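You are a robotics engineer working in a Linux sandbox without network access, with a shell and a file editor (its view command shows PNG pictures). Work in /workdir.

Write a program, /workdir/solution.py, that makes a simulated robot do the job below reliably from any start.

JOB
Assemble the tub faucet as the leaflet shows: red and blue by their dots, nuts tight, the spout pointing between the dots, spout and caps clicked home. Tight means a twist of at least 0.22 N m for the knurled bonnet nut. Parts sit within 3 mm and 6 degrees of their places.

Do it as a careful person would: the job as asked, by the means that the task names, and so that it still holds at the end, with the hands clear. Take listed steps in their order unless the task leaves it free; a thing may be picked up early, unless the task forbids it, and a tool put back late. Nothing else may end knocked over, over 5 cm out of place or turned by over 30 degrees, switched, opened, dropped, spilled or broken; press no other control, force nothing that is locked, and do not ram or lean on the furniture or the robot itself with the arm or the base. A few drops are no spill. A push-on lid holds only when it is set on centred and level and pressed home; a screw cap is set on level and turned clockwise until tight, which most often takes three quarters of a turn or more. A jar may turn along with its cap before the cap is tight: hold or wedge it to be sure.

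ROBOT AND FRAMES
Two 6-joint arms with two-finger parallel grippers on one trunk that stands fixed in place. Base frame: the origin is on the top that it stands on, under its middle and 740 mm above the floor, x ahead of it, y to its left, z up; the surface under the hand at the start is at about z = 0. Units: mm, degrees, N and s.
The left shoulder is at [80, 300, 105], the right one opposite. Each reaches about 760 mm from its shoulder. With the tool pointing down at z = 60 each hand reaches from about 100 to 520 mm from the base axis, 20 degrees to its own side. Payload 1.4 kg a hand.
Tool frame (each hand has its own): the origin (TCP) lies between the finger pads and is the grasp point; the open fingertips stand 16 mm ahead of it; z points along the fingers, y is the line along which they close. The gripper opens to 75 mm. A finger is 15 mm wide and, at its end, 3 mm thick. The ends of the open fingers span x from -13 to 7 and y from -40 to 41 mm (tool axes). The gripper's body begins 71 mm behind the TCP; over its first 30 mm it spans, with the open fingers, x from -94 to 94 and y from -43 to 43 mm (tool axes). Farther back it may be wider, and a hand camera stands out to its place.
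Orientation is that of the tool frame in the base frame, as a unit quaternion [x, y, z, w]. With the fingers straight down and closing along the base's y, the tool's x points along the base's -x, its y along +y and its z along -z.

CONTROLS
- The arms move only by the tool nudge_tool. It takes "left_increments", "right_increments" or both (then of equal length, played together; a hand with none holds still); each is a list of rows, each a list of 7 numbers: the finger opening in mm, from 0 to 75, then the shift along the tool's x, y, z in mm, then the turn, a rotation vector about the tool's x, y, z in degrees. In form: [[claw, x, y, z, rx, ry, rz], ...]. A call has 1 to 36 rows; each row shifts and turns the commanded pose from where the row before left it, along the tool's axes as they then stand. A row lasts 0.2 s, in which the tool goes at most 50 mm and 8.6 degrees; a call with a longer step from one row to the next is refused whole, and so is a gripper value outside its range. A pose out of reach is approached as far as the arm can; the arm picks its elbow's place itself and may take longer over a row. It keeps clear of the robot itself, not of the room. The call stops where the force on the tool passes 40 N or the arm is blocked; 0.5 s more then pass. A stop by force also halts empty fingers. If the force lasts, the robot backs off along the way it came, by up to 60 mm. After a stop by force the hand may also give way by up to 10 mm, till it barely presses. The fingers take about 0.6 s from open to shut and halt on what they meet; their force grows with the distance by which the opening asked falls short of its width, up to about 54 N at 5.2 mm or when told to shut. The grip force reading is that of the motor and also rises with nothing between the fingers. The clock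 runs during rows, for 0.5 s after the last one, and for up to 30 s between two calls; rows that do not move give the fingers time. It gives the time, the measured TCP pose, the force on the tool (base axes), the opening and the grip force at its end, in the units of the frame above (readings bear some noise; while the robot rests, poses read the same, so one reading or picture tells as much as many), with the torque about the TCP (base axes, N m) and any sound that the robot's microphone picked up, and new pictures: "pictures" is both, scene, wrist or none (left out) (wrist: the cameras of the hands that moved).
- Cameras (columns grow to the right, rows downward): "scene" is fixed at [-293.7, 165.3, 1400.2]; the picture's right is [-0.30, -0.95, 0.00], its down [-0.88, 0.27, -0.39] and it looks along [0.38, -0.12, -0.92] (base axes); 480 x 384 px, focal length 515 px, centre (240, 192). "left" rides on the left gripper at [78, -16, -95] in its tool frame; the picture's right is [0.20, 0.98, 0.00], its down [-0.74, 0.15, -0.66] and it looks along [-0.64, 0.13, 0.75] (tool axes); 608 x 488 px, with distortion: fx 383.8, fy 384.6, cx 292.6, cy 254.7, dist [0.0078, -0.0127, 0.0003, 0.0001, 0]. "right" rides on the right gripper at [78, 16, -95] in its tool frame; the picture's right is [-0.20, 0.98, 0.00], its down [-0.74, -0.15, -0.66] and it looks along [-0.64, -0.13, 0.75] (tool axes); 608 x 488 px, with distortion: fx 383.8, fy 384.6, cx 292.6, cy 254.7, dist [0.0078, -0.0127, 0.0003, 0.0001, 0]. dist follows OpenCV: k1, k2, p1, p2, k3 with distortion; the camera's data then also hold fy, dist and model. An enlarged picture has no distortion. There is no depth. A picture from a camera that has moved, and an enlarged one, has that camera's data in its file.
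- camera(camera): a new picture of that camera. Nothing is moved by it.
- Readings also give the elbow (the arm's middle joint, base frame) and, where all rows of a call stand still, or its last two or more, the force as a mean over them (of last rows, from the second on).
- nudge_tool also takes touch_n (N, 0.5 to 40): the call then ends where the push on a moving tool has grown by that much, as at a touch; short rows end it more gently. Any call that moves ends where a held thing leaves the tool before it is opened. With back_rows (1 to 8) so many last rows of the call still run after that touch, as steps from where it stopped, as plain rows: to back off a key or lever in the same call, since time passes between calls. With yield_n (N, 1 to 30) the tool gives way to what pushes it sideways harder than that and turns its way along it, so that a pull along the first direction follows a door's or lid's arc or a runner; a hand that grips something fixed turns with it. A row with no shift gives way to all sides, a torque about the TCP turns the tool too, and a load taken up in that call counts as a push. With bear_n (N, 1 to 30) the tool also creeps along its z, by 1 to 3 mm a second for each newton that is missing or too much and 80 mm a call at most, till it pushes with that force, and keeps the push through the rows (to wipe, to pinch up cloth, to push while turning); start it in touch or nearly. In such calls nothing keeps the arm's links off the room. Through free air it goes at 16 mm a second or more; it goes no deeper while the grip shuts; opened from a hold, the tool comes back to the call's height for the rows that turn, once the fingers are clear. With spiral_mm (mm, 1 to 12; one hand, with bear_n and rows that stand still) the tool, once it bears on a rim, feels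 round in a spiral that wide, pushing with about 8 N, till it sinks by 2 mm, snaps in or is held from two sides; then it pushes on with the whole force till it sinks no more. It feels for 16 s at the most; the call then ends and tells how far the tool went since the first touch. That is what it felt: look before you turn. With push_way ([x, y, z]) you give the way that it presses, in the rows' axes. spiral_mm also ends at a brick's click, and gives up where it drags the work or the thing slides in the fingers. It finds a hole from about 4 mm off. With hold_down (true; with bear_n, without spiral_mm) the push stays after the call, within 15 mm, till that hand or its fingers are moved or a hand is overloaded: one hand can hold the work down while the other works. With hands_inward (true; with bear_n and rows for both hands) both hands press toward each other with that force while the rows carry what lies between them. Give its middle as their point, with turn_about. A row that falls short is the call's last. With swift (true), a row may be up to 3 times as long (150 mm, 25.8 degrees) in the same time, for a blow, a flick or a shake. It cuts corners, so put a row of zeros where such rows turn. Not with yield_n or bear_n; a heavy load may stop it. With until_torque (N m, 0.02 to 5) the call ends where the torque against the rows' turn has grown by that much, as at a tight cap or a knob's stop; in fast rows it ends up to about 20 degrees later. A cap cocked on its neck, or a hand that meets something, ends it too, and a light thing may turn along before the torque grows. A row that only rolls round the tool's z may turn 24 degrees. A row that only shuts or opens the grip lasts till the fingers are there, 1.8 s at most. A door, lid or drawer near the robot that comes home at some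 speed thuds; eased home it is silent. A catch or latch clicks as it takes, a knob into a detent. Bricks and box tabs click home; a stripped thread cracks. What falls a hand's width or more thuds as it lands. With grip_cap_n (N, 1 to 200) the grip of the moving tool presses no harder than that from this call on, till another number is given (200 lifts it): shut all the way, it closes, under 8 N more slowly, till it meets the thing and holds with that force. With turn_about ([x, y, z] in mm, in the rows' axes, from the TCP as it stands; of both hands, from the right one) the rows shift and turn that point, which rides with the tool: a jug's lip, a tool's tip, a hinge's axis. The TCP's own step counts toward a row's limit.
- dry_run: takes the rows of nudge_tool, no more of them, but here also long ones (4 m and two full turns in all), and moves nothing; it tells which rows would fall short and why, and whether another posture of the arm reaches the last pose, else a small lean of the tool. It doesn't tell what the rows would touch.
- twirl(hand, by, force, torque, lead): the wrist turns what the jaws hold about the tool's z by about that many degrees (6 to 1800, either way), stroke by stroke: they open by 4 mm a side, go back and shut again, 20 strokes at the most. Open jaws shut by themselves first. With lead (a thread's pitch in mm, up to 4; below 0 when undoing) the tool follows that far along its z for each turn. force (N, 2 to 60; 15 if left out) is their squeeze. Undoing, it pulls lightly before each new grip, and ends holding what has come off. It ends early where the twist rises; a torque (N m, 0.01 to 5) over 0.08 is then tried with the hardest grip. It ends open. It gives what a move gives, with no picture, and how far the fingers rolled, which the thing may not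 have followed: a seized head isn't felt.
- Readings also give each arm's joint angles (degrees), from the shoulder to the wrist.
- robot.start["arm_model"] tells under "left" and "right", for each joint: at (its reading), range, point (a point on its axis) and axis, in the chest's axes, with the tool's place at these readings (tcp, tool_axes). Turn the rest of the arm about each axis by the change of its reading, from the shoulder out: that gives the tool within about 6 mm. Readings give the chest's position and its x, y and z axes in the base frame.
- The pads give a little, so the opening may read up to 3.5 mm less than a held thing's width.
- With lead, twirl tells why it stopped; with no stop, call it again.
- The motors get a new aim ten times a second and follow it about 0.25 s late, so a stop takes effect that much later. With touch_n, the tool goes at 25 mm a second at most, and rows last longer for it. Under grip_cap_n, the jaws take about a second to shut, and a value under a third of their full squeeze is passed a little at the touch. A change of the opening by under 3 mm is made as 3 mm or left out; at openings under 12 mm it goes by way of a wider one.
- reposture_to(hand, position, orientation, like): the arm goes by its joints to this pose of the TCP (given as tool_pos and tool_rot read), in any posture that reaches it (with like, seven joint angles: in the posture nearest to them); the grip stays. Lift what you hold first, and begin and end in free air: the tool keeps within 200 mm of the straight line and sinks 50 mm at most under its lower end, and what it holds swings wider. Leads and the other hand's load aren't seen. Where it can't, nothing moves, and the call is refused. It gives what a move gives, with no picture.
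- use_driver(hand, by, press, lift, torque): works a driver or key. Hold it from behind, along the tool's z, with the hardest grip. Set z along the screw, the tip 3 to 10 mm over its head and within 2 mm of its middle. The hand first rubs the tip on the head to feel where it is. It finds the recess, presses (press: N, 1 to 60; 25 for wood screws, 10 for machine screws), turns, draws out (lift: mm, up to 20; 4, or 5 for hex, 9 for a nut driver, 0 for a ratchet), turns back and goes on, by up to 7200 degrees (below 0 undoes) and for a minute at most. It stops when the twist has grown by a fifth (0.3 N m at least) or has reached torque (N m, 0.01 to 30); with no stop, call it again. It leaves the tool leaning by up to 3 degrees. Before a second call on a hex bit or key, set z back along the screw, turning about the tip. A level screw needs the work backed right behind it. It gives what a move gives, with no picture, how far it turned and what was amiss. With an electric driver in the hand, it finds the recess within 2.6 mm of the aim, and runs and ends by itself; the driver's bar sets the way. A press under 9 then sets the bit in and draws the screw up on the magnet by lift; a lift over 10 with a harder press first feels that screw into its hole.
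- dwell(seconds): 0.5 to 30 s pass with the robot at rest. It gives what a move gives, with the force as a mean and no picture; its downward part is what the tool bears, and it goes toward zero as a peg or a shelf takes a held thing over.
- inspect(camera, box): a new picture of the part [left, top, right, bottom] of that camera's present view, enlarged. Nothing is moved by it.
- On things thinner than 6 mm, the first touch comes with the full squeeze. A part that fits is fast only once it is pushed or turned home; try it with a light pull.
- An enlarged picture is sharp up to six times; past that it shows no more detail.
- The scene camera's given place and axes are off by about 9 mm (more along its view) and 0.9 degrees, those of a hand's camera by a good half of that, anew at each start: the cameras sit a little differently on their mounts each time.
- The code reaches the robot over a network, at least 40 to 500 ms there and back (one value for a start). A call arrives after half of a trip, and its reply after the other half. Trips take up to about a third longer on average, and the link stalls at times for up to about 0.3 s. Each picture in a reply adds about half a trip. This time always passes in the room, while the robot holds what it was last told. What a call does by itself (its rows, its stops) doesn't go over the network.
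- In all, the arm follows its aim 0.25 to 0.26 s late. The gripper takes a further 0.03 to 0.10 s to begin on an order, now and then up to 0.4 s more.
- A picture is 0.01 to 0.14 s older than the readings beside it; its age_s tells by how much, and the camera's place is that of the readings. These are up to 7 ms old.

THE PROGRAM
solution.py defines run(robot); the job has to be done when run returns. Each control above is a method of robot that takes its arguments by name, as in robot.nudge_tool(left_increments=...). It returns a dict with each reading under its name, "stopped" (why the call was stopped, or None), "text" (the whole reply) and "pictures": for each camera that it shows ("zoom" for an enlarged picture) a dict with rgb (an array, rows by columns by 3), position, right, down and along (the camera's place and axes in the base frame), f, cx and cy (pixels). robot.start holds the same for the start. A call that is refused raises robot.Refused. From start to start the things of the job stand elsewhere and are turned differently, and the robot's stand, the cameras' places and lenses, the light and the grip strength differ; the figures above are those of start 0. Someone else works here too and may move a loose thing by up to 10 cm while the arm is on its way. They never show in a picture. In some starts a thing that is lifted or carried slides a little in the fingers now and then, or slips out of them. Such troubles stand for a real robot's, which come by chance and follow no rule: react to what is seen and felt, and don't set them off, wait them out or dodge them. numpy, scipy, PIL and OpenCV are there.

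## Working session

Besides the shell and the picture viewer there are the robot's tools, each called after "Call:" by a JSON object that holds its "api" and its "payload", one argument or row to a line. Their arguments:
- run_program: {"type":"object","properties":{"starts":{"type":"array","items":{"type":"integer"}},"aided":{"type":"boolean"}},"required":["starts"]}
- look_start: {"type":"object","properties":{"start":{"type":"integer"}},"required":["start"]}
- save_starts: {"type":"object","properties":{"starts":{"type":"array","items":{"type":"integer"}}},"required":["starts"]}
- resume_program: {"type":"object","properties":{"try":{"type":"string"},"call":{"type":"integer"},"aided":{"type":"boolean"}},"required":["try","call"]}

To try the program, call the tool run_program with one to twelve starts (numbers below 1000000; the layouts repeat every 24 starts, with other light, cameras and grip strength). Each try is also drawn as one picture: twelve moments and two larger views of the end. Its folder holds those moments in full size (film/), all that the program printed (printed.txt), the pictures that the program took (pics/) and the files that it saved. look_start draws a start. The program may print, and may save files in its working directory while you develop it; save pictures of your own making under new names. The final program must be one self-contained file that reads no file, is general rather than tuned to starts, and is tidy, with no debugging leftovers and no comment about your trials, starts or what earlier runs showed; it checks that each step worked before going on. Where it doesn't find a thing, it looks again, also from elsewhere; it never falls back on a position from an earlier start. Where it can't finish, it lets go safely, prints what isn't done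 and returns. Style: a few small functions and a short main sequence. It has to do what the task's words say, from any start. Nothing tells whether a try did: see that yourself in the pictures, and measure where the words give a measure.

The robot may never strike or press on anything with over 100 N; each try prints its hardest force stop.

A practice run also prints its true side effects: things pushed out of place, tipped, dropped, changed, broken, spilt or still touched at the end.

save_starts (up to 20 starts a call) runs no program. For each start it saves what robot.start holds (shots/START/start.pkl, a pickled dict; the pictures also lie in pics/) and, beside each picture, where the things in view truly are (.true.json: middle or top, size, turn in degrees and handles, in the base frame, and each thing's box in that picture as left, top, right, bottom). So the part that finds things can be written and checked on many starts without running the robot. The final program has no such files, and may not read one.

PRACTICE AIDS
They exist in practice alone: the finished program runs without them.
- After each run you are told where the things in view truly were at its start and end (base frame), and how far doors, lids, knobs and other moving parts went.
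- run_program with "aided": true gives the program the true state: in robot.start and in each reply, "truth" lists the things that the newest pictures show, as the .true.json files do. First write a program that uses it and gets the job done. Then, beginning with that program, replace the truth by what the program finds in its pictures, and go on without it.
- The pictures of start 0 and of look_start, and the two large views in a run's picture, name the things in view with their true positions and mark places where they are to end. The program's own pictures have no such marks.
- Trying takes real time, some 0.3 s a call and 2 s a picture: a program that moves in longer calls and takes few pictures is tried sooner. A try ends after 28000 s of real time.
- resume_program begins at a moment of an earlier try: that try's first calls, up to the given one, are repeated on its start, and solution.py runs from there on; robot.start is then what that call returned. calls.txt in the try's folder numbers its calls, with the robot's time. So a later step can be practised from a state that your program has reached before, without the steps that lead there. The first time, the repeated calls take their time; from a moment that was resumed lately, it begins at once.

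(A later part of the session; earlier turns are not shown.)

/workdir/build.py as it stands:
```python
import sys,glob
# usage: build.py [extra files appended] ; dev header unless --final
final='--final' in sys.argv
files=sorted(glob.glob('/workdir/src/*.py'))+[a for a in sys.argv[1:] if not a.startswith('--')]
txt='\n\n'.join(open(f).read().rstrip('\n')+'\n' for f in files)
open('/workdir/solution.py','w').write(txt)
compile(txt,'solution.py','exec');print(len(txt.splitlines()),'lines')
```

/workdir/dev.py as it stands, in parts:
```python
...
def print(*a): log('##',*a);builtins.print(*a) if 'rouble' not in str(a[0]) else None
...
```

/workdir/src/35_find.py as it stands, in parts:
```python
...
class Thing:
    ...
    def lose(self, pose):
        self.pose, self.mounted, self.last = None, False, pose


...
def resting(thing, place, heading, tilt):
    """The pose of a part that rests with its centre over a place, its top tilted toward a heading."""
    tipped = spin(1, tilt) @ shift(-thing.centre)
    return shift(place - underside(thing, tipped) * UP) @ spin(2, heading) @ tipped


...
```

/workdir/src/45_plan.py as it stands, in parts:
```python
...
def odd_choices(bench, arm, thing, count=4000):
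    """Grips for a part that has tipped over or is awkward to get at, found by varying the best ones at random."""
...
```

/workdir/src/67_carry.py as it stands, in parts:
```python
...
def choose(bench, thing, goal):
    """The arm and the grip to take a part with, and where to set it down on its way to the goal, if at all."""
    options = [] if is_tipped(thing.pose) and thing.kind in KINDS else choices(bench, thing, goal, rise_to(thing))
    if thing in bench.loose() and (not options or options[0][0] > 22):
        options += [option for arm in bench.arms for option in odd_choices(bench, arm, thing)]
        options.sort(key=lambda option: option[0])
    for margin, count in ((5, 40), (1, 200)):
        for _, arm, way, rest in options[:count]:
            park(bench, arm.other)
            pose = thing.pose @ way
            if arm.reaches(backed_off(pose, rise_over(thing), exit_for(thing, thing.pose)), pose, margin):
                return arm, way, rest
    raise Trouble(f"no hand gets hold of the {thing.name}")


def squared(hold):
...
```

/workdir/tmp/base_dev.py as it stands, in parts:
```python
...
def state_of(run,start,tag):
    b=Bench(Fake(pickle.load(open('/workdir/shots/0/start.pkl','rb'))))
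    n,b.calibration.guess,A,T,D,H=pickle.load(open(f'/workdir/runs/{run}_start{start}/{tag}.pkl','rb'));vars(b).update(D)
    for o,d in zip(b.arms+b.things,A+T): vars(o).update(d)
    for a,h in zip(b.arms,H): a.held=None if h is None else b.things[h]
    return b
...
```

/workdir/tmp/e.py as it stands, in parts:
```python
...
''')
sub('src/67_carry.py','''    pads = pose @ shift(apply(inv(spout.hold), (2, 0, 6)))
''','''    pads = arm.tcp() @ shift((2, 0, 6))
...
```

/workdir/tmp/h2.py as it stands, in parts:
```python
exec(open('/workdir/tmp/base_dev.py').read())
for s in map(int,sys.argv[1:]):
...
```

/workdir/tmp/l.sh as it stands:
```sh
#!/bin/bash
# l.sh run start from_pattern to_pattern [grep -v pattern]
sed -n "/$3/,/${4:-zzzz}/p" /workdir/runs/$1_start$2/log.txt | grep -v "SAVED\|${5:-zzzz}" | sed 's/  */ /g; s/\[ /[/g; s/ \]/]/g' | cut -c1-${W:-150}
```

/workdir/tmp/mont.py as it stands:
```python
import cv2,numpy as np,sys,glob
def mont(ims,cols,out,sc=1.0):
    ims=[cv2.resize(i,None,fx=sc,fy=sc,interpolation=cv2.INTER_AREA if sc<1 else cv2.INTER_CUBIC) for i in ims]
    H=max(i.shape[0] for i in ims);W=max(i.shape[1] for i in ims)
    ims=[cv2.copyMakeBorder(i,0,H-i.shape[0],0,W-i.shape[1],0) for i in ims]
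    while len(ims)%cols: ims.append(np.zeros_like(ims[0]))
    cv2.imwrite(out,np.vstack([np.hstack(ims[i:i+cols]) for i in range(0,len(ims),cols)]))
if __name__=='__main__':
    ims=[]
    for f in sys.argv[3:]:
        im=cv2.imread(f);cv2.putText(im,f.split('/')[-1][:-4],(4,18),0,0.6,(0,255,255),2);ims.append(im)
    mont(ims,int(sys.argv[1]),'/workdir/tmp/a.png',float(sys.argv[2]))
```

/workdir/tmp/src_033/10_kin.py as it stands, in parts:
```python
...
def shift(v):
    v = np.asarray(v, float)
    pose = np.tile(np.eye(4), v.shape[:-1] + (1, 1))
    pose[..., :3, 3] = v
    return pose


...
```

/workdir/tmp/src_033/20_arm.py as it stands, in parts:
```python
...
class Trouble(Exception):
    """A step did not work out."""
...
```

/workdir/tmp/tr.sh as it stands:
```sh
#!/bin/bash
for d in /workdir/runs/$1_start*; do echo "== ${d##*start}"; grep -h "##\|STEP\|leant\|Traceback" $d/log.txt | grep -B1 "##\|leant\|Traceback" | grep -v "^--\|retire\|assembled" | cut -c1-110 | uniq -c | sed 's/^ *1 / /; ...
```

```bash
cd /workdir && python3 - <<'E'
import sys;sys.path.insert(0,'/workdir/tmp');from ed import *
sub('src/67_carry.py','''                return arm, way, rest
    raise Trouble(f"no hand gets hold''','''                return arm, way, rest
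    if not thing.mounted:
        thing.lose(thing.pose)
    raise Trouble(f"no hand gets hold''')
E
rm -rf runs/035_start*/pics; python3 build.py dev.py; cp -r src tmp/src_036
```

```text
2306 lines
```

Call:
{"api": "run_program", "payload": {
  "starts": [59,60,61,62,63,64,65,66,67,68],
  "aided": true
}}

```text
start 59: the program ran to its end; ended at 1797 s after 849 calls; force stops 0; side effects: none; picture: runs/036_start59/film.png
truly, at the start (base frame, mm): faucet deck plate middle [283.0, 33.0, 43.0], turned 144.0 degrees; valve cartridge middle [499.0, 180.0, 41.0], turned -99.0 degrees; valve cover middle [189.0, -443.0, 21.0], turned -98.0 degrees; crystal knob middle [424.0, -497.0, 18.0], turned 73.0 degrees; valve cartridge middle [538.0, 473.0, 41.0], turned 33.0 degrees; valve cover middle [365.0, -234.0, 21.0], turned -170.0 degrees; spout flange middle [253.0, -351.0, 6.0], turned -96.0 degrees; knurled bonnet nut middle [274.0, -224.0, 11.0], turned 93.0 degrees; index cap middle [269.0, -451.0, 7.0], turned -61.0 degrees; knurled bonnet nut middle [430.0, -389.0, 11.0], turned 10.0 degrees; index cap middle [315.0, -296.0, 7.0], turned -154.0 degrees; arched spout middle [374.0, 328.0, 80.0], turned -83.0 degrees; diverter button middle [149.0, 350.0, 9.0], turned 17.0 degrees; spout holder middle [374.0, 328.0, 44.0], turned -83.0 degrees; leaflet middle [639.0, 29.0, 133.0], turned -88.0 degrees
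truly, at the end (base frame, mm): faucet deck plate middle [283.0, 33.0, 43.0], turned 144.0 degrees; valve cover middle [189.0, 100.0, 67.0], turned 169.0 degrees; crystal knob middle [376.0, -35.0, 105.0], turned 141.0 degrees; valve cover middle [377.0, -35.0, 67.0], turned -145.0 degrees; crystal knob middle [189.0, 100.0, 105.0], turned 57.0 degrees; spout flange middle [276.0, 22.0, 52.0], turned -120.0 degrees; knurled bonnet nut middle [376.0, -34.0, 69.0], turned 97.0 degrees; index cap middle [376.0, -34.0, 130.0], turned 59.0 degrees; index cap middle [189.0, 100.0, 130.0], turned -34.0 degrees; arched spout middle [310.0, 70.0, 118.0], turned 144.0 degrees; diverter button middle [317.0, 80.0, 178.0], turned 161.0 degrees; spout holder middle [374.0, 328.0, 44.0], turned -83.0 degrees
The faucet is assembled.

start 60: the program ran to its end; ended at 1742 s after 823 calls; force stops 0; side effects: none; picture: runs/036_start60/film.png
truly, at the start (base frame, mm): faucet deck plate middle [320.0, 218.0, 43.0], turned -93.0 degrees; valve cartridge middle [418.0, 285.0, 41.0], turned -35.0 degrees; valve cover middle [438.0, 144.0, 21.0], turned 88.0 degrees; crystal knob middle [134.0, 95.0, 18.0], turned 179.0 degrees; valve cartridge middle [456.0, 401.0, 41.0], turned 42.0 degrees; valve cover middle [549.0, -103.0, 21.0], turned -159.0 degrees; crystal knob middle [392.0, -187.0, 18.0], turned -26.0 degrees; spout flange middle [548.0, -214.0, 6.0], turned 42.0 degrees; knurled bonnet nut middle [279.0, -93.0, 11.0], turned -115.0 degrees; index cap middle [165.0, -214.0, 7.0], turned -56.0 degrees; knurled bonnet nut middle [357.0, -71.0, 11.0], turned -81.0 degrees; index cap middle [374.0, -130.0, 7.0], turned -53.0 degrees; arched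 spout middle [375.0, 567.0, 80.0], turned -98.0 degrees; diverter button middle [170.0, 199.0, 9.0], turned 86.0 degrees; leaflet middle [604.0, 201.0, 133.0], turned -86.0 degrees; spout holder middle [375.0, 567.0, 44.0], turned -98.0 degrees
truly, at the end (base frame, mm): faucet deck plate middle [320.0, 218.0, 43.0], turned -93.0 degrees; valve cover middle [313.0, 104.0, 67.0], turned 78.0 degrees; crystal knob middle [313.0, 103.0, 105.0], turned -141.0 degrees; valve cover middle [326.0, 334.0, 67.0], turned -72.0 degrees; crystal knob middle [326.0, 333.0, 105.0], turned 37.0 degrees; spout flange middle [332.0, 218.0, 52.0], turned 153.0 degrees; index cap middle [326.0, 333.0, 130.0], turned 79.0 degrees; index cap middle [314.0, 103.0, 130.0], turned -38.0 degrees; arched spout middle [274.0, 221.0, 118.0], turned -94.0 degrees; diverter button middle [262.0, 222.0, 178.0], turned -54.0 degrees; spout holder middle [376.0, 567.0, 44.0], turned -97.0 degrees
The faucet is assembled.

start 61: the program ran to its end; ended at 1762 s after 797 calls; force stops 0; side effects: none; picture: runs/036_start61/film.png
truly, at the start (base frame, mm): faucet deck plate middle [290.0, 274.0, 43.0], turned -44.0 degrees; valve cover middle [524.0, -49.0, 21.0], turned -174.0 degrees; crystal knob middle [322.0, -99.0, 18.0], turned 9.0 degrees; valve cover middle [94.0, -99.0, 21.0], turned 165.0 degrees; crystal knob middle [215.0, -14.0, 18.0], turned -75.0 degrees; spout flange middle [427.0, 6.0, 6.0], turned -12.0 degrees; knurled bonnet nut middle [283.0, 63.0, 11.0], turned 60.0 degrees; index cap middle [152.0, -12.0, 7.0], turned -84.0 degrees; knurled bonnet nut middle [412.0, -78.0, 11.0], turned -111.0 degrees; index cap middle [217.0, 67.0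, 7.0], turned -108.0 degrees; arched spout middle [372.0, 630.0, 80.0], turned -90.0 degrees; leaflet middle [632.0, 416.0, 133.0], turned -96.0 degrees; spout holder middle [373.0, 630.0, 44.0], turned -90.0 degrees
truly, at the end (base frame, mm): faucet deck plate middle [289.0, 274.0, 43.0], turned -44.0 degrees; valve cover middle [373.0, 194.0, 67.0], turned -158.0 degrees; crystal knob middle [207.0, 354.0, 105.0], turned 97.0 degrees; valve cover middle [206.0, 354.0, 67.0], turned -70.0 degrees; crystal knob middle [372.0, 194.0, 105.0], turned -36.0 degrees; spout flange middle [297.0, 283.0, 52.0], turned 27.0 degrees; index cap middle [207.0, 355.0, 130.0], turned 4.0 degrees; index cap middle [372.0, 194.0, 130.0], turned -81.0 degrees; arched spout middle [259.0, 241.0, 118.0], turned -42.0 degrees; diverter button middle [251.0, 231.0, 178.0], turned 128.0 degrees; spout holder middle [372.0, 630.0, 44.0], turned -90.0 degrees
The faucet is assembled.

start 62: the program ran to its end; ended at 1646 s after 753 calls; force stops 0; side effects: none; picture: runs/036_start62/film.png
truly, at the start (base frame, mm): faucet deck plate middle [239.0, 103.0, 43.0], turned -4.0 degrees; valve cartridge middle [449.0, 211.0, 41.0], turned 92.0 degrees; valve cover middle [154.0, -104.0, 21.0], turned 98.0 degrees; crystal knob middle [421.0, -7.0, 18.0], turned 95.0 degrees; valve cartridge middle [381.0, 238.0, 41.0], turned 163.0 degrees; valve cover middle [242.0, -278.0, 21.0], turned -99.0 degrees; crystal knob middle [442.0, -418.0, 18.0], turned -4.0 degrees; spout flange middle [425.0, -154.0, 6.0], turned 9.0 degrees; knurled bonnet nut middle [347.0, -128.0, 11.0], turned -74.0 degrees; index cap middle [351.0, -315.0, 7.0], turned -90.0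 degrees; knurled bonnet nut middle [314.0, -366.0, 11.0], turned -108.0 degrees; index cap middle [338.0, -262.0, 7.0], turned 81.0 degrees; arched spout middle [240.0, 406.0, 80.0], turned -114.0 degrees; diverter button middle [261.0, 238.0, 9.0], turned -93.0 degrees; spout holder middle [240.0, 406.0, 44.0], turned -114.0 degrees; leaflet middle [643.0, 39.0, 133.0], turned -89.0 degrees
truly, at the end (base frame, mm): faucet deck plate middle [239.0, 103.0, 43.0], turned -4.0 degrees; valve cover middle [125.0, 111.0, 67.0], turned 95.0 degrees; crystal knob middle [124.0, 111.0, 105.0], turned 68.0 degrees; valve cover middle [353.0, 96.0, 67.0], turned 126.0 degrees; crystal knob middle [354.0, 95.0, 105.0], turned 65.0 degrees; spout flange middle [239.0, 115.0, 52.0], turned 54.0 degrees; index cap middle [124.0, 111.0, 130.0], turned -10.0 degrees; index cap middle [354.0, 95.0, 130.0], turned 78.0 degrees; arched spout middle [237.0, 57.0, 118.0], turned -3.0 degrees; diverter button middle [236.0, 45.0, 178.0], turned -13.0 degrees; spout holder middle [244.0, 408.0, 44.0], turned -113.0 degrees
The faucet is assembled.

start 63: the program ran to its end; ended at 1705 s after 823 calls; force stops 0; side effects: none; picture: runs/036_start63/film.png
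truly, at the start (base frame, mm): faucet deck plate middle [314.0, 29.0, 43.0], turned 153.0 degrees; valve cartridge middle [461.0, 192.0, 41.0], turned -6.0 degrees; valve cover middle [517.0, -343.0, 21.0], turned 0.0 degrees; crystal knob middle [254.0, -354.0, 18.0], turned -9.0 degrees; valve cartridge middle [221.0, 199.0, 41.0], turned -155.0 degrees; valve cover middle [214.0, -518.0, 21.0], turned 23.0 degrees; crystal knob middle [431.0, -184.0, 18.0], turned 151.0 degrees; spout flange middle [324.0, -180.0, 6.0], turned -101.0 degrees; knurled bonnet nut middle [232.0, -215.0, 11.0], turned -84.0 degrees; index cap middle [266.0, -414.0, 7.0], turned -123.0 degrees; knurled bonnet nut middle [385.0, -327.0, 11.0], turned 50.0 degrees; index cap middle [259.0, -155.0, 7.0], turned -15.0 degrees; arched spout middle [291.0, 356.0, 80.0], turned -99.0 degrees; diverter button middle [365.0, 222.0, 9.0], turned -115.0 degrees; spout holder middle [291.0, 356.0, 44.0], turned -99.0 degrees; leaflet middle [640.0, -15.0, 133.0], turned -88.0 degrees
truly, at the end (base frame, mm): faucet deck plate middle [314.0, 29.0, 43.0], turned 153.0 degrees; valve cover middle [416.0, -22.0, 67.0], turned 45.0 degrees; crystal knob middle [416.0, -23.0, 105.0], turned -57.0 degrees; valve cover middle [211.0, 82.0, 67.0], turned 140.0 degrees; crystal knob middle [212.0, 82.0, 105.0], turned -164.0 degrees; spout flange middle [308.0, 19.0, 52.0], turned -68.0 degrees; index cap middle [416.0, -23.0, 130.0], turned 18.0 degrees; index cap middle [212.0, 82.0, 130.0], turned -7.0 degrees; arched spout middle [334.0, 71.0, 118.0], turned 154.0 degrees; diverter button middle [339.0, 82.0, 178.0], turned -117.0 degrees; spout holder middle [291.0, 356.0, 44.0], turned -99.0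 degrees
The faucet is assembled.

start 64: the program ran to its end; ended at 1542 s after 796 calls; force stops 0; side effects: none; picture: runs/036_start64/film.png
truly, at the start (base frame, mm): faucet deck plate middle [309.0, 224.0, 43.0], turned -89.0 degrees; valve cartridge middle [175.0, 126.0, 41.0], turned 155.0 degrees; valve cover middle [346.0, -59.0, 21.0], turned 34.0 degrees; crystal knob middle [247.0, -283.0, 18.0], turned 177.0 degrees; valve cartridge middle [508.0, 415.0, 41.0], turned 20.0 degrees; valve cover middle [444.0, -188.0, 21.0], turned 169.0 degrees; crystal knob middle [171.0, -162.0, 18.0], turned 160.0 degrees; spout flange middle [189.0, 54.0, 6.0], turned 118.0 degrees; knurled bonnet nut middle [178.0, -46.0, 11.0], turned -74.0 degrees; knurled bonnet nut middle [446.0, -103.0, 11.0], turned -109.0 degrees; arched spout middle [339.0, 571.0, 80.0], turned -93.0 degrees; diverter button middle [447.0, 304.0, 9.0], turned 145.0 degrees; leaflet middle [642.0, 196.0, 133.0], turned -91.0 degrees; spout holder middle [339.0, 571.0, 44.0], turned -93.0 degrees
truly, at the end (base frame, mm): faucet deck plate middle [308.0, 224.0, 43.0], turned -89.0 degrees; valve cover middle [306.0, 340.0, 67.0], turned 90.0 degrees; crystal knob middle [306.0, 339.0, 105.0], turned -116.0 degrees; valve cover middle [311.0, 109.0, 67.0], turned -147.0 degrees; crystal knob middle [311.0, 110.0, 105.0], turned -170.0 degrees; spout flange middle [320.0, 225.0, 52.0], turned -176.0 degrees; index cap middle [306.0, 339.0, 130.0], turned 11.0 degrees; index cap middle [310.0, 110.0, 130.0], turned 24.0 degrees; arched spout middle [263.0, 222.0, 118.0], turned -87.0 degrees; diverter button middle [250.0, 222.0, 178.0], turned 165.0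 degrees; spout holder middle [339.0, 571.0, 44.0], turned -93.0 degrees
The faucet is assembled.

start 65: the program ran to its end; ended at 5200 s after 1801 calls; force stops 0; side effects: none; picture: runs/036_start65/film.png
truly, at the start (base frame, mm): faucet deck plate middle [250.0, -68.0, 43.0], turned 172.0 degrees; valve cartridge middle [208.0, 399.0, 41.0], turned -29.0 degrees; valve cover middle [477.0, -220.0, 21.0], turned -168.0 degrees; crystal knob middle [302.0, 69.0, 18.0], turned -127.0 degrees; valve cartridge middle [153.0, 152.0, 41.0], turned 84.0 degrees; valve cover middle [439.0, -329.0, 21.0], turned -174.0 degrees; crystal knob middle [258.0, -354.0, 18.0], turned 140.0 degrees; spout flange middle [413.0, -474.0, 6.0], turned -115.0 degrees; knurled bonnet nut middle [279.0, -223.0, 11.0], turned -117.0 degrees; index cap middle [175.0, -366.0, 7.0], turned 34.0 degrees; knurled bonnet nut middle [334.0, -444.0, 11.0], turned -108.0 degrees; index cap middle [348.0, -279.0, 7.0], turned -37.0 degrees; arched spout middle [360.0, 247.0, 80.0], turned -92.0 degrees; diverter button middle [142.0, 66.0, 9.0], turned -67.0 degrees; spout holder middle [360.0, 251.0, 44.0], turned -96.0 degrees; leaflet middle [645.0, 69.0, 133.0], turned -92.0 degrees
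truly, at the end (base frame, mm): faucet deck plate middle [250.0, -69.0, 43.0], turned 172.0 degrees; valve cover middle [363.0, -85.0, 67.0], turned -140.0 degrees; crystal knob middle [364.0, -85.0, 105.0], turned -161.0 degrees; valve cover middle [136.0, -54.0, 67.0], turned -79.0 degrees; crystal knob middle [136.0, -53.0, 105.0], turned 120.0 degrees; spout flange middle [248.0, -81.0, 52.0], turned -27.0 degrees; index cap middle [364.0, -84.0, 130.0], turned 26.0 degrees; index cap middle [136.0, -53.0, 130.0], turned 37.0 degrees; arched spout middle [254.0, -23.0, 118.0], turned 175.0 degrees; spout holder middle [360.0, 250.0, 44.0], turned -96.0 degrees
a look is left out: a move fell short
Not done: put the button on

start 66: the program ran to its end; ended at 1554 s after 767 calls; force stops 0; side effects: none; picture: runs/036_start66/film.png
truly, at the start (base frame, mm): faucet deck plate middle [333.0, -104.0, 43.0], turned -91.0 degrees; valve cartridge middle [470.0, 88.0, 41.0], turned -19.0 degrees; valve cover middle [225.0, -214.0, 21.0], turned -75.0 degrees; crystal knob middle [258.0, -331.0, 18.0], turned 102.0 degrees; valve cartridge middle [317.0, 115.0, 41.0], turned -99.0 degrees; valve cover middle [549.0, -433.0, 21.0], turned -144.0 degrees; crystal knob middle [158.0, -39.0, 18.0], turned 19.0 degrees; spout flange middle [457.0, -339.0, 6.0], turned 44.0 degrees; knurled bonnet nut middle [155.0, -319.0, 11.0], turned -80.0 degrees; index cap middle [170.0, -452.0, 7.0], turned 11.0 degrees; knurled bonnet nut middle [378.0, -368.0, 11.0], turned -68.0 degrees; index cap middle [318.0, -344.0, 7.0], turned -153.0 degrees; arched spout middle [472.0, 245.0, 80.0], turned -89.0 degrees; diverter button middle [221.0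, 9.0, 9.0], turned 151.0 degrees; spout holder middle [472.0, 245.0, 44.0], turned -89.0 degrees; leaflet middle [637.0, -128.0, 133.0], turned -93.0 degrees
truly, at the end (base frame, mm): faucet deck plate middle [333.0, -103.0, 43.0], turned -91.0 degrees; valve cover middle [332.0, -219.0, 67.0], turned -69.0 degrees; crystal knob middle [334.0, 11.0, 105.0], turned 71.0 degrees; valve cover middle [333.0, 12.0, 67.0], turned -79.0 degrees; crystal knob middle [332.0, -218.0, 105.0], turned -36.0 degrees; spout flange middle [345.0, -104.0, 52.0], turned 74.0 degrees; index cap middle [334.0, 12.0, 130.0], turned -128.0 degrees; index cap middle [332.0, -218.0, 130.0], turned -124.0 degrees; arched spout middle [288.0, -102.0, 118.0], turned -91.0 degrees; diverter button middle [275.0, -102.0, 178.0], turned 132.0 degrees; spout holder middle [472.0, 245.0, 44.0], turned -89.0 degrees
a look is left out: the right arm finds no free way
The faucet is assembled.

start 67: the program ran to its end; ended at 1896 s after 853 calls; force stops 0; side effects: none; picture: runs/036_start67/film.png
truly, at the start (base frame, mm): faucet deck plate middle [318.0, 190.0, 43.0], turned -90.0 degrees; valve cartridge middle [463.0, 306.0, 41.0], turned 146.0 degrees; valve cover middle [262.0, -282.0, 21.0], turned -163.0 degrees; valve cartridge middle [169.0, 464.0, 41.0], turned -105.0 degrees; valve cover middle [432.0, -318.0, 21.0], turned -11.0 degrees; crystal knob middle [217.0, 38.0, 18.0], turned -8.0 degrees; spout flange middle [567.0, -134.0, 6.0], turned -85.0 degrees; knurled bonnet nut middle [175.0, -55.0, 11.0], turned -82.0 degrees; knurled bonnet nut middle [382.0, -244.0, 11.0], turned -106.0 degrees; arched spout middle [409.0, 510.0,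 80.0], turned -86.0 degrees; diverter button middle [436.0, 228.0, 9.0], turned -173.0 degrees; spout holder middle [409.0, 510.0, 44.0], turned -86.0 degrees; leaflet middle [646.0, 154.0, 133.0], turned -92.0 degrees
truly, at the end (base frame, mm): faucet deck plate middle [318.0, 191.0, 43.0], turned -90.0 degrees; valve cover middle [318.0, 76.0, 67.0], turned 130.0 degrees; crystal knob middle [318.0, 306.0, 105.0], turned -79.0 degrees; valve cover middle [318.0, 306.0, 67.0], turned 84.0 degrees; crystal knob middle [319.0, 76.0, 105.0], turned -38.0 degrees; spout flange middle [330.0, 190.0, 52.0], turned -54.0 degrees; index cap middle [318.0, 306.0, 130.0], turned 175.0 degrees; index cap middle [319.0, 76.0, 130.0], turned 129.0 degrees; arched spout middle [273.0, 188.0, 118.0], turned -87.0 degrees; diverter button middle [260.0, 187.0, 178.0], turned 111.0 degrees; spout holder middle [409.0, 511.0, 44.0], turned -86.0 degrees
The faucet is assembled.

start 68: the program ran to its end; ended at 1973 s after 818 calls; force stops 0; side effects: none; picture: runs/036_start68/film.png
truly, at the start (base frame, mm): faucet deck plate middle [336.0, -165.0, 43.0], turned -96.0 degrees; valve cartridge middle [372.0, 258.0, 41.0], turned -165.0 degrees; valve cover middle [476.0, -359.0, 21.0], turned 126.0 degrees; crystal knob middle [317.0, -577.0, 18.0], turned -86.0 degrees; valve cartridge middle [103.0, -141.0, 41.0], turned 10.0 degrees; valve cover middle [606.0, -512.0, 21.0], turned 14.0 degrees; crystal knob middle [350.0, -697.0, 18.0], turned 48.0 degrees; spout flange middle [345.0, -425.0, 6.0], turned 156.0 degrees; knurled bonnet nut middle [180.0, -334.0, 11.0], turned -107.0 degrees; index cap middle [143.0, -607.0, 7.0],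 turned -111.0 degrees; knurled bonnet nut middle [389.0, -568.0, 11.0], turned 176.0 degrees; arched spout middle [372.0, 130.0, 80.0], turned -90.0 degrees; spout holder middle [373.0, 130.0, 44.0], turned -90.0 degrees
truly, at the end (base frame, mm): faucet deck plate middle [336.0, -165.0, 43.0], turned -96.0 degrees; valve cover middle [348.0, -51.0, 67.0], turned 174.0 degrees; crystal knob middle [325.0, -280.0, 105.0], turned -38.0 degrees; valve cover middle [326.0, -281.0, 67.0], turned -9.0 degrees; crystal knob middle [347.0, -51.0, 105.0], turned 133.0 degrees; spout flange middle [348.0, -167.0, 52.0], turned 169.0 degrees; index cap middle [347.0, -51.0, 130.0], turned -2.0 degrees; index cap middle [325.0, -280.0, 130.0], turned 72.0 degrees; arched spout middle [291.0, -158.0, 118.0], turned -99.0 degrees; diverter button middle [279.0, -156.0, 178.0], turned 110.0 degrees; spout holder middle [372.0, 129.0, 44.0], turned -90.0 degrees
The faucet is assembled.
```

```bash
cd /workdir; tmp/tr.sh 036; W=170 tmp/l.sh 036 65 "STEP put_on_button" zzz "bear" | head -70
```

```text
== 59
 STEP put_on_red_cartridge
  the red cartridge is not seen on its seat
 STEP put_on_red_nut
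  a move was stopped (stopped in row 10 (right hand): the held thing left the tool; the commanded po
== 60
 STEP put_on_flange
  the flange is no longer where it was
== 61
== 62
== 63
 STEP put_on_red_knob
  a move was stopped (stopped in row 6 (right hand): the held thing left the tool; the commanded pos
== 64
== 65
 STEP put_on_blue_cover
  a move was stopped (stopped in row 12 (right hand): the held thing left the tool; the commanded po
 STEP put_on_red_knob
  a move was stopped (stopped in row 6 (right hand): the held thing left the tool; the commanded pos
 STEP put_on_blue_cap
  a move was stopped (stopped in row 22 (right hand): the held thing left the tool; the commanded po
 STEP put_on_spout
  a move was stopped (stopped in row 4 (left hand): the held thing left the tool; the commanded pose
 STEP put_on_button
  a move was stopped (stopped in row 16 (right hand): the held thing left the tool; the commanded po
  the button is not to be found
 ## a look is left out: a move fell short
      5  the button is not to be found
 ## Not done: put the button on
== 66
 STEP put_on_spout
 ## a look is left out: the right arm finds no free way
== 67
 STEP put_on_red_cover
  a move was stopped (stopped in row 6 (right hand): the held thing left the tool; the commanded pos
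== 68
 STEP put_on_blue_nut
  the fingers do not get round the blue nut
 STEP put_on_button
  the peg for the button is not seen
STEP put_on_button
 plan button right lean 16.0 at [141.6 67.4 -0.1] relay None
 [900] settle 0.29 moved [1. 2.4 -0.1] 0.0 err [0.6 3.8 -0.7] yaw 0.0 -67.0
 [911] inhand 0.73 [130. 66.4 57.8] tilt 0.8 tcp in part 20.3 w 15.7 err [1. 2.4 -1.2] true tilt 0
 ! 913 nudge_tool ['heard: thud, thud', 'stopped in row 16 (right hand): the held thing left the tool; the commanded pose is now the measured one']
## trouble: a move was stopped (stopped in row 16 (right hand): the held thing left the tool; the commanded pose is now the measured one)
 [926] looked at [223.4 61.6 0.] ['l290', 'l292', 'l289']
 [934] looked at [223.4 61.6 0.] ['r471', 'r371', 'r471']
 [944] looked at [346.3 -25.6 4.9] ['l290', 'l370', 'l374']
 [951] looked at [331.1 -134.6 4.9] ['r291', 'r290', 'r291']
 [958] looked at [168. -0.8 4.9] ['l289', 'l290', 'l291']
 [966] looked at [152.8 -109.7 4.9] ['r290', 'r290', 'r289']
 [972] looked at [130 -500 0] ['r288', 'r290']
 [977] looked at [380 -500 0] ['r291', 'r288']
 [982] looked at [630 -500 0] ['r290', 'r288']
 [988] looked at [130 -250 0] ['l289', 'l288']
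 [996] looked at [380 -250 0] ['r288', 'r292']
 [1000] looked at [630 -250 0] ['r289', 'r289']
 [1005] looked at [130 0 0] ['l369', 'l373']
 [1010] looked at [380 0 0] ['l292', 'l289']
 [1014] looked at [630 0 0] ['l475', 'l467']
 [1019] looked at [130 250 0] ['r371', 'r284']
 [1026] looked at [630 250 0] ['l366', 'l370']
 [1031] looked at [130 500 0] ['l290', 'l290']
 [1036] looked at [380 500 0] ['l291', 'l292']
 [1041] looked at [630 500 0] ['l293', 'l293']
 ! 1045 inspect ['3.01 times; it has an f, cx and cy of its own']
 ! 1048 inspect ['3.01 times; it has an f, cx and cy of its own']
 ! 1051 inspect ['3.01 times; it has an f, cx and cy of its own']
 ! 1055 inspect ['3.01 times; it has an f, cx and cy of its own']
 [1055] looked at [-31.3 -189.6 8.5] ['l287', 'l370', 'l287', 'l372']
 examine 0.01 None truth ([126.0, 314.0, 8.0], [-3.0, 20.0], 88, -14.0)
## trouble: the button is not to be found
 [1067] looked at [223.4 61.6 0.] ['l291', 'l290', 'l289']
 ! 1071 inspect ['3.01 times; it has an f, cx and cy of its own']
 ! 1074 inspect ['3.01 times; it has an f, cx and cy of its own']
 ! 1077 inspect ['3.01 times; it has an f, cx and cy of its own']
 ! 1080 inspect ['3.01 times; it has an f, cx and cy of its own']
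 [1080] looked at [256.1 -5.7 8.8] ['l288', 'l291', 'l287', 'l288']
 examine 0.02 None truth ([126.0, 314.0, 8.0], [-3.0, 20.0], 88, -14.0)
 [1088] looked at [223.4 61.6 0.] ['r470', 'r372', 'r369']
 [1095] looked at [346.3 -25.6 4.9] ['l370', 'l369', 'l373']
 [1102] looked at [331.1 -134.6 4.9] ['r288', 'r290', 'r291']
 [1109] looked at [168. -0.8 4.9] ['l289', 'l290', 'l289']
 [1116] looked at [152.8 -109.7 4.9] ['r289', 'r290', 'r289']
 [1122] looked at [130 -500 0] ['r290', 'r291']
 [1127] looked at [380 -500 0] ['r291', 'r289']
 [1133] looked at [630 -500 0] ['r291', 'r364']
 [1139] looked at [130 -250 0] ['l292', 'l292']
 [1147] looked at [380 -250 0] ['r289', 'r289']
 [1151] looked at [630 -250 0] ['r290', 'r290']
 [1156] looked at [130 0 0] ['l368', 'l370']
 [1160] looked at [380 0 0] ['l291', 'l289']
 [1164] looked at [630 0 0] ['l476', 'l467']
 [1170] looked at [130 250 0] ['r289', 'r289']
 [1177] looked at [630 250 0] ['l366', 'l370']
 [1182] looked at [130 500 0] ['l291', 'l291']
 [1187] looked at [380 500 0] ['l290', 'l292']
 [1192] looked at [630 500 0] ['l291', 'l292']
 ! 1196 inspect ['3.01 times; it has an f, cx and cy of its own']
 ! 1197 nudge_tool ['left hand out of reach, approached as far as the arm can: row 32 (row 32: the arm would meet the other arm; short by 3.0 mm and 6.0 degrees)']
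## a look is left out: a move fell short
 ! 1201 inspect ['3.01 times; it has an f, cx and cy of its own']
 ! 1204 inspect ['3.01 times; it has an f, cx and cy of its own']
 [1204] looked at [-33.3 -197.5 8.5] ['l288', 'l370', 'l286']
 examine 0.01 None truth ([126.0, 314.0, 8.0], [-3.0, 20.0], 88, -14.0)
## trouble: the button is not to be found
 [1215] looked at [249.6 -67.7 45.9] ['l369', 'l368', 'l371']
 [1221] looked at [223.4 61.6 0.] ['l288', 'l289', 'l291']
 [1229] looked at [223.4 61.6 0.] ['r470', 'r370', 'r470']
```

```bash
cd /workdir && cat tmp/v1.py; ls runs/036_start65/views | grep "1019\|1170\|1031\|1005"; python3 tmp/v1.py runs/036_start65/views/1019_look*.pkl runs/036_start65/views/1170_look*.pkl
```

```text
exec(open('/workdir/tmp/base_dev.py').read())
ims=[]
for f in sys.argv[1:]:
    v=V2(f);v.room[:]=True;im=draw(v,SHAPES[v.kind],v.part) if hasattr(v,'part') else v.rgb[...,::-1].copy();cv2.putText(im,f.split('runs/')[-1].replace('views/',''),(5,15),0,.5,(255,255,255),2);ims.append(im)
while len(ims)%3: ims.append(ims[0]*0)
cv2.imwrite('/workdir/tmp/a.png',cv2.resize(np.vstack([np.hstack(ims[k:k+3]) for k in range(0,len(ims),3)]),None,fx=.8,fy=.8,interpolation=cv2.INTER_AREA))
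1005_look0.pkl
1005_look1.pkl
1019_look0.pkl
1019_look1.pkl
1031_look0.pkl
1031_look1.pkl
1170_look0.pkl
1170_look1.pkl
```

View /workdir/tmp/a.png

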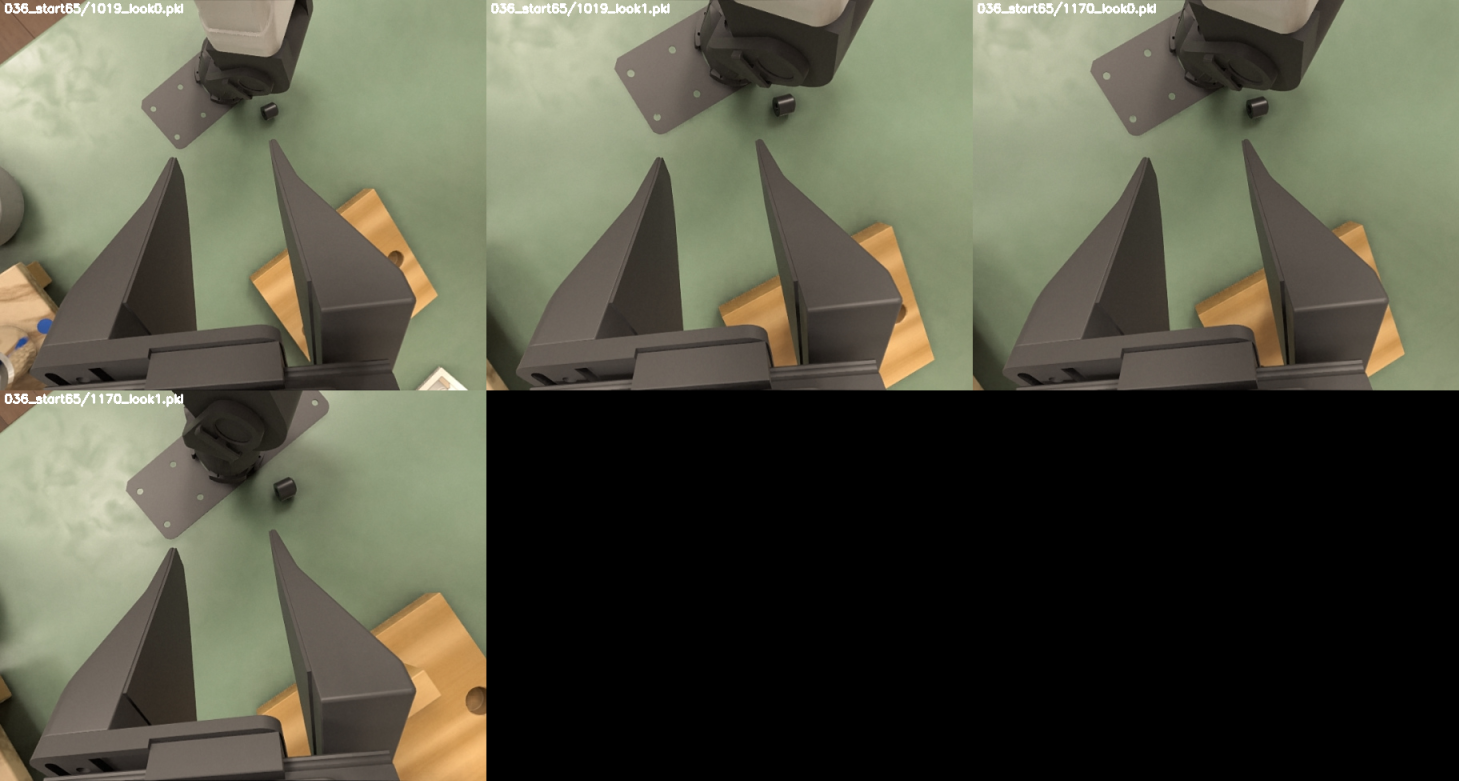

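```bash
cd /workdir && cat > tmp/k1.py <<'E'
exec(open('/workdir/tmp/base_dev.py').read())
b=state_of('036',65,'put_on_spout');th=b.things[12]
for a in b.arms: a.q=a.aim=a.parked
for p in ((126,314),(135,314),(145,314),(120,260),(110,230),(120,360),(80,0),(70,50),(50,70),(95,0)):
    out=[]
    for hd in (0,45,90,135,180,225,270,315):
        th.pose=resting(th,np.array([*p,0.]),hd,90)
        o=[o for a in b.arms for o in odd_choices(b,a,th)]
        out.append((round(min(x[0] for x in o)),min(o,key=lambda x:x[0])[1].hand[0]) if o else None)
    th.pose=shift((*p,0));o=[o for a in b.arms for o in odd_choices(b,a,th)]
    print(p,out,'upright',(round(min(x[0] for x in o)),min(o,key=lambda x:x[0])[1].hand[0]) if o else None,flush=True)
E
time python3 tmp/k1.py
```

```text
(126, 314) [None, (75, 'l'), None, None, None, None, None, None] upright None
(135, 314) [None, (40, 'l'), None, None, None, None, None, None] upright (45, 'l')
(145, 314) [None, (26, 'l'), None, None, None, None, None, None] upright (25, 'l')
(120, 260) [(60, 'l'), None, None, None, None, None, None, None] upright (50, 'l')
(110, 230) [(33, 'l'), None, None, None, (55, 'l'), None, None, None] upright (20, 'l')
(120, 360) [None, None, None, None, None, None, None, None] upright None
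(80, 0) [None, None, None, None, None, None, None, None] upright None
(70, 50) [(70, 'l'), (24, 'l'), (43, 'r'), None, (52, 'r'), (46, 'r'), (41, 'r'), None] upright (11, 'r')
(50, 70) [(51, 'r'), (36, 'l'), (49, 'r'), None, (61, 'r'), (63, 'l'), None, None] upright (14, 'r')
(95, 0) [None, None, None, None, None, None, None, None] upright None
real	6m24.853s
user	5m48.913s
sys	0m24.737s
```

```bash
cd /workdir && grep -l crack runs/03*/log.txt; grep -h "screw [0-9]" runs/036_start*/log.txt | awk '{print $3,$4,$6,$8}' | tr '\n' ';'; echo; W=170 tmp/l.sh 036 59 "STEP put_on_red_cart" "STEP put_on_blue_cart"; W=200 tmp/l.sh 036 68 "STEP put_on_blue_nut" "STEP tighten_blue" | head -20;  W=170 tmp/l.sh 036 68 "STEP put_on_spout" "STEP retire" "bear\|looked"
```

```text
95 1095.0 0.54 0.1;5 1110.0 0.47 0;110 1110.0 0.46 0.1;5 1125.0 0.58 0;95 1095.0 0.43 0.09;5 1110.0 0.94 0;95 1095.0 0.44 0.11;5 1110.0 0.65 0;95 1095.0 0.65 0.14;5 1110.0 0.7 0;95 1260.0 0.41 0.1;5 1275.0 0.53 0;95 1095.0 0.43 0.11;5 1110.0 0.52 0;110 1110.0 0.73 0.19;5 1125.0 0.85 0;5 1100.0 0.56 0;5 1115.0 0.57 0;95 1095.0 0.69 0.18;5 1110.0 0.57 0;95 1095.0 0.68 0.1;5 1110.0 0.69 0;80 1080.0 0.34 0.11;5 1095.0 0.86 0;95 1095.0 0.61 0.17;5 1110.0 1.06 0;95 1095.0 0.75 0.18;5 1110.0 0.81 0;80 1080.0 0.46 0.09;5 1095.0 1.05 0;95 1095.0 0.45 0.11;20 1125.0 0.91 0.2;95 1095.0 0.57 0.12;5 1110.0 0.63 0;95 1095.0 0.57 0.12;5 1110.0 0.59 0;95 1095.0 0.56 0.16;5 1110.0 0.66 0;80 1080.0 0.37 0.07;5 1095.0 0.91 0;
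STEP put_on_red_cartridge
 plan red cartridge left lean 24.0 at [499.5 180.8 -0.] relay None
 [65] settle 0.60 moved [1.1 -1.1 -0.3] 0.0 err [1.7 -0.3 -0.8] yaw 0.0 -99.0
 [76] inhand 0.70 [476. 183.7 100.5] tilt 1.0 tcp in part 55.5 w 7.0 err [2. -1.3 0.5] true tilt 1
 [79] inhand 0.72 [382. -53. 122.1] tilt 0.1 tcp in part 55.4 w 7.0 err [2. -1. 2.1] true tilt 1
 sight [377.4 -34.6 49.8] moved [1.2 0.1] aside [5.8 -18.3] rated [0.31, 0.35, 0.18, 0.15, 0.16]
 [86] bear 7 [376.9 -34.6 51.7] miss [-0.5 0. -9.] F [4.1, -3.5, 4.7] 0.08 w 7.0
 [86] enter True depth 13.2 [376.9 -34.6 51.7] miss [-0.5 0. 1.9] F [4.1, -3.5, 4.7] 0.08 w 7.0
 [87] bear 6 [377.1 -34. 51.4] miss [-0.3 0.6 1.1] F [2.1, -3.4, 6.3] 0.03 w 7.0
 [88] bear 10 [377. -34.5 51.2] miss [-0.5 0.2 1.3] F [0.9, -1.1, 11.0] -0.01 w 7.0
 [89] bear 15 [376.9 -34. 50.] miss [-0.5 0.7 0.3] F [-3.1, 2.7, 14.6] 0.01 w 7.0
 left cartridge [376.3 -34.7 90.3] 144.1 truth ([376.0, -34.0, 91.0], [50.0, 131.0], 0, -135.0)
 on_peg 1 [0.46, 3.7]
## trouble: the red cartridge is not seen on its seat
 [105] looked at [376.3 -34.7 90.3] ['r230', 'r232', 'r231']
 on_peg 3 [0.51, 0.06]
STEP put_on_blue_cartridge
STEP put_on_blue_nut
 plan blue nut right lean 8.0 at [391.5 -570.6 -1.] relay None
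 [275] settle 0.59 moved [-2.1 1.9 -1.1] 0.0 err [0.3 -0.7 -2.1] yaw 0.0 176.0
## trouble: the fingers do not get round the blue nut
 plan blue nut right lean 8.0 at [389.3 -568.7 -2.1] relay None
 [291] settle 0.59 moved [1. 0. -0.4] 0.0 err [1.3 -0.7 -2.4] yaw 0.0 176.0
 [299] inhand 0.67 [384.3 -563.5 57.2] tilt 0.6 tcp in part 21.5 w 38.6 err [2.3 -1.5 -2.8] true tilt 0
 [302] inhand 0.67 [339.8 -291.5 157.7] tilt 1.1 tcp in part 21.4 w 38.6 err [0.8 -1.5 -1.3] true tilt 1
 sight [326. -281. 62.4] moved [-1.7 -1.5] aside [12.1 -11.8] rated [0.51, 0.24, 0.4, 0.14, 0.3]
 [309] enter True depth 4.6 [325.2 -281.4 109.7] miss [-0.7 -0.4 47.3] F [-0.3, -0.6, 1.0] 0.02 w 38.6
 [311] bear 6 [325.4 -280.8 61.8] miss [-0.5 0.2 1.6] F [-0.5, 0.1, 9.4] -0.04 w 38.6
 left nut [327.6 -279.5 73.4] -95.3 truth ([325.0, -280.0, 73.0], [62.0, 84.0], 0, -149.0)
 on_peg 1 [0.42, -0.63]
STEP tighten_blue_nut
STEP put_on_spout
 plan spout right lean 52.0 at [430. 131.3 20.4] relay None
 [672] settle 0.45 moved [-4.6 2.2 -1.1] 0.1 err [-4. 3.3 -0.7] yaw -89.9 -90.0
 lifted [365.8 128.8 114.3] -89.9 1.4 w 39.4 ([370.0, 126.0, 115.0], [53.0, 177.0], 2, -90.0) ([372.0, 129.0, 44.0], [0.0, 87.0], 0, -90.0)
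 [696] inhand 0.38 [293.4 -163.2 160.3] tilt 1.6 tcp in part 93.3 w 39.4 err [-0.6 0.8 1.3] true tilt 1 yaw -93.3 -94.0
 sight [350.8 -166.4 57.9] moved [0.5 -0.3] aside [1. 1.2] rated [0.39, 0.29, 0.16, 0.24, 0.28]
 [703] enter False depth -1.7 [350.9 -167.4 87.8] miss [0.1 -1.1 29.9] F [2.2, 1.0, 6.1] -0.02 w 39.4
 [715] inhand 0.42 [293.2 -165.8 152.6] tilt 0.2 tcp in part 92.6 w 39.4 err [0.2 -0.8 3.6] true tilt 2 yaw -94.1 -97.0
 [731] inhand 0.42 [291.1 -161. 130.7] tilt 0.5 tcp in part 93.6 w 39.4 err [2.1 -3. 4.7] true tilt 3 yaw -94.1 -97.0
 [731] enter True depth 16.1 [348. -164.9 70.2] miss [-0.3 1.1 12.3] F [3.8, 2.5, -0.3] 0.04 w 39.4
 ! 743 nudge_tool ['heard: snap']
 left spout [293. -160.8 117.4] -95.3 truth ([291.0, -157.0, 117.0], [57.0, 178.0], 0, -99.0)
STEP put_on_button
 plan button right lean -32.0 at [225.6 -196.4 0.5] relay None
 [751] settle 0.30 moved [-0.4 -0.6 0.] 0.0 err [1.2 -1. 0.1] yaw 0.0 -19.0
 [762] inhand 0.77 [206.6 -177. 60.2] tilt 0.8 tcp in part 19.0 w 16.0 err [1.6 -1. 0.2] true tilt 1
 [767] inhand 0.61 [278.6 -181. 202.9] tilt 1.1 tcp in part 17.8 w 16.0 err [0.6 -0. 1.9] true tilt 1
## trouble: the peg for the button is not seen
 [779] inhand 0.73 [229.1 -422. 301.1] tilt 81.0 tcp in part 18.7 w 16.0 err [1.1 -5. 1.1] true tilt 80
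 [784] inhand 0.62 [279.4 -179.3 203.] tilt 1.1 tcp in part 17.6 w 16.0 err [0.4 0.7 2.] true tilt 2
 sight [280.9 -159.6 169.4] moved [0. 0.] aside [-1.5 -19.5] rated [0.08, 0.07, 0.08, 0.11, 0.07]
 [790] enter False depth 1.0 [280. -156.7 176.1] miss [-0.9 2.9 6.7] F [1.2, 2.5, 6.5] 0.02 w 16.0
 [792] inhand 0.68 [280.5 -155.6 195.2] tilt 1.0 tcp in part 17.8 w 16.0 err [0.5 0.4 2.2] true tilt 1
 [798] enter False depth -0.8 [283.3 -161.4 177.8] miss [1.3 0.5 8.4] F [1.5, -0.6, 7.4] 0.02 w 16.0
 [800] inhand 0.43 [284.3 -160.7 198.3] tilt 0.3 tcp in part 16.2 w 16.0 err [0.3 0.3 3.3] true tilt 2
 [809] enter True depth 4.4 [279.4 -155.4 173.] miss [-0.4 2. 3.6] F [-1.2, 0.2, 4.0] -0.02 w 16.0
 ! 813 nudge_tool ['heard: snap']
 left button [280.9 -159.6 177.9] -95.3 truth ([279.0, -156.0, 178.0], [169.0, 186.0], 0, 110.0)
STEP retire
```

```bash
cd /workdir && for d in runs/033_start* runs/036_start* runs/030_start*; do echo -n "${d##*/}: "; sed -n '/STEP put_on_spout/,/STEP put_on_button/p' $d/log.txt | grep "inhand\|left spout\|plan" | sed 's/.*inhand \([0-9.]*\) .* yaw \(.*\) \(.*\)/\2\/\3/; s/.*left spout \[.*\] \(.*\) truth.*, \(.*\))/L\1\/\2/; s/.*plan.*lean \([-0-9]*\).*/|\1:/' | tr '\n' ' ' | sed 's/.*|//'; sed -n '/STEP put_on_button/,$p' $d/log.txt | grep "sight\|enter" | sed 's/.*moved \(\[[^]]*\]\).*rated \[\([0-9.]*\).*/\1 \2/; s/.*enter \(.\).*/\1/' | tr '\n' ' '; echo; done
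```

```text
033_start48: 16: 2.6/1.0 3.5/2.0 3.9/2.0 3.5/1.0 L1.6/-1.0 [-3.3 -1.2] 0.12 T 
033_start49: 16: 95.1/94.0 97.7/97.0 L95.8/95.0 [-0.3 -1.3] 0.45 T 
033_start50: 16: -91.4/-91.0 -92.8/-93.0 L-91.3/-92.0 [-0.2  1.8] 0.48 T 
033_start51: 16: -89.1/-90.0 -91.8/-93.0 L-90.0/-90.0 [ 0.8 -1.1] 0.55 T 
033_start52: 24: 93.4/92.0 90.9/91.0 L92.3/92.0 [0.2 0.2] 0.49 T 
033_start53: 8: -94.0/-94.0 -93.1/-94.0 L-94.0/-95.0 
033_start54: 16: 
033_start55: 16: -88.8/-89.0 -89.5/-90.0 L-88.9/-89.0 [-0.1  0.3] 0.61 T 
033_start57: 8: 177.3/178.0 174.2/175.0 L177.2/178.0 [ 0.1 -0.7] 0.47 T 
033_start58: 8: 154.2/155.0 152.3/153.0 L155.2/156.0 [-1.1  1.1] 0.46 T 
036_start59: 16: 144.8/145.0 144.8/144.0 L144.1/144.0 [2.4 1.2] 0.08 T 
036_start60: 16: -91.4/-92.0 -92.9/-93.0 L-93.1/-94.0 [-1.2  0.8] 0.27 T 
036_start61: 32: -44.4/-44.0 -43.3/-41.0 L-44.3/-42.0 [ 1.3 -2.9] 0.26 F F T 
036_start62: -20: -4.3/-4.0 -4.6/-4.0 L-3.7/-3.0 [ 1.1 -1.7] 0.38 T 
036_start63: 16: 151.7/153.0 152.2/153.0 L152.9/154.0 [-0.3  0.7] 0.46 T 
036_start64: 16: -89.7/-89.0 -91.2/-90.0 L-88.7/-87.0 [-1.3 -1.5] 0.52 T 
036_start65: 16: 171.6/173.0 170.7/173.0 L172.1/175.0 
036_start66: 42: -90.4/-92.0 -91.3/-93.0 L-90.6/-91.0 [-0.7  1. ] 0.45 T 
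036_start67: 16: -90.2/-87.0 -88.8/-86.0 -88.0/-86.0 -87.3/-85.0 L-89.9/-87.0 [ 0.5 -3.4] 0.16 T 
036_start68: 52: -93.3/-94.0 -94.1/-97.0 -94.1/-97.0 L-95.3/-99.0 [0. 0.] 0.08 F F T 
030_start39: 16: 152.7/154.0 149.8/151.0 150.2/151.0 150.2/151.0 L152.8/153.0 [ 0.2 -0.4] 0.47 T 
030_start40: 16: -88.7/-89.0 -88.2/-89.0 L-88.8/-89.0 [-1.9  0. ] 0.46 T 
030_start41: 16: 172.4/173.0 170.9/172.0 L172.1/174.0 [-1.6  0.8] 0.34 T 
030_start42: 
030_start43: 16: -90.3/-90.0 -90.0/-88.0 L-89.8/-88.0 
030_start44: 52: -94.9/-95.0 -96.9/-96.0 L-95.4/-94.0 [-0.4 -1.7] 0.45 T 
030_start45: 8: 54.5/53.0 55.4/54.0 L53.5/52.0 [-1.  -2.2] 0.42 T 
030_start46: 8: 177.4/177.0 177.1/177.0 176.8/177.0 177.4/177.0 177.7/177.0 178.1/176.0 175.3/174.0 L176.8/176.0 [0.5 0.4] 0.38 F F F F F T [0.8 0.7] 0.35 F F F F F T [0.8 0.2] 0.36 F F F F F F F F F F F [1.  0.4] 0.37 F F F F F F F F F F F [0.4 0.4] 0.39 F F F F F F F F F F F [0.8 0.5] 0.39 F F F F F F F F F F F 
030_start80: 0: 37.6/38.0 40.8/41.0 L38.0/39.0 [ 0.4 -0.9] 0.36 F F T 
```

```bash
cd /workdir && ls runs/036_start67/views | grep spout; python3 tmp/v1.py $(ls runs/036_start67/views/*spout*.pkl | head -5) runs/036_start67/views/*left_spout*
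```

```text
0730_rest_spout.pkl
0750_hold1_spout.pkl
0750_hold2_spout.pkl
0750_hold3_spout.pkl
0750_hold_spout.pkl
0772_hold1_spout.pkl
0772_hold2_spout.pkl
0772_hold3_spout.pkl
0772_hold_spout.pkl
0786_hold1_spout.pkl
0786_hold2_spout.pkl
0786_hold3_spout.pkl
0786_hold_spout.pkl
0802_hold1_spout.pkl
0802_hold2_spout.pkl
0802_hold3_spout.pkl
0802_hold_spout.pkl
0819_left_spout.pkl
```

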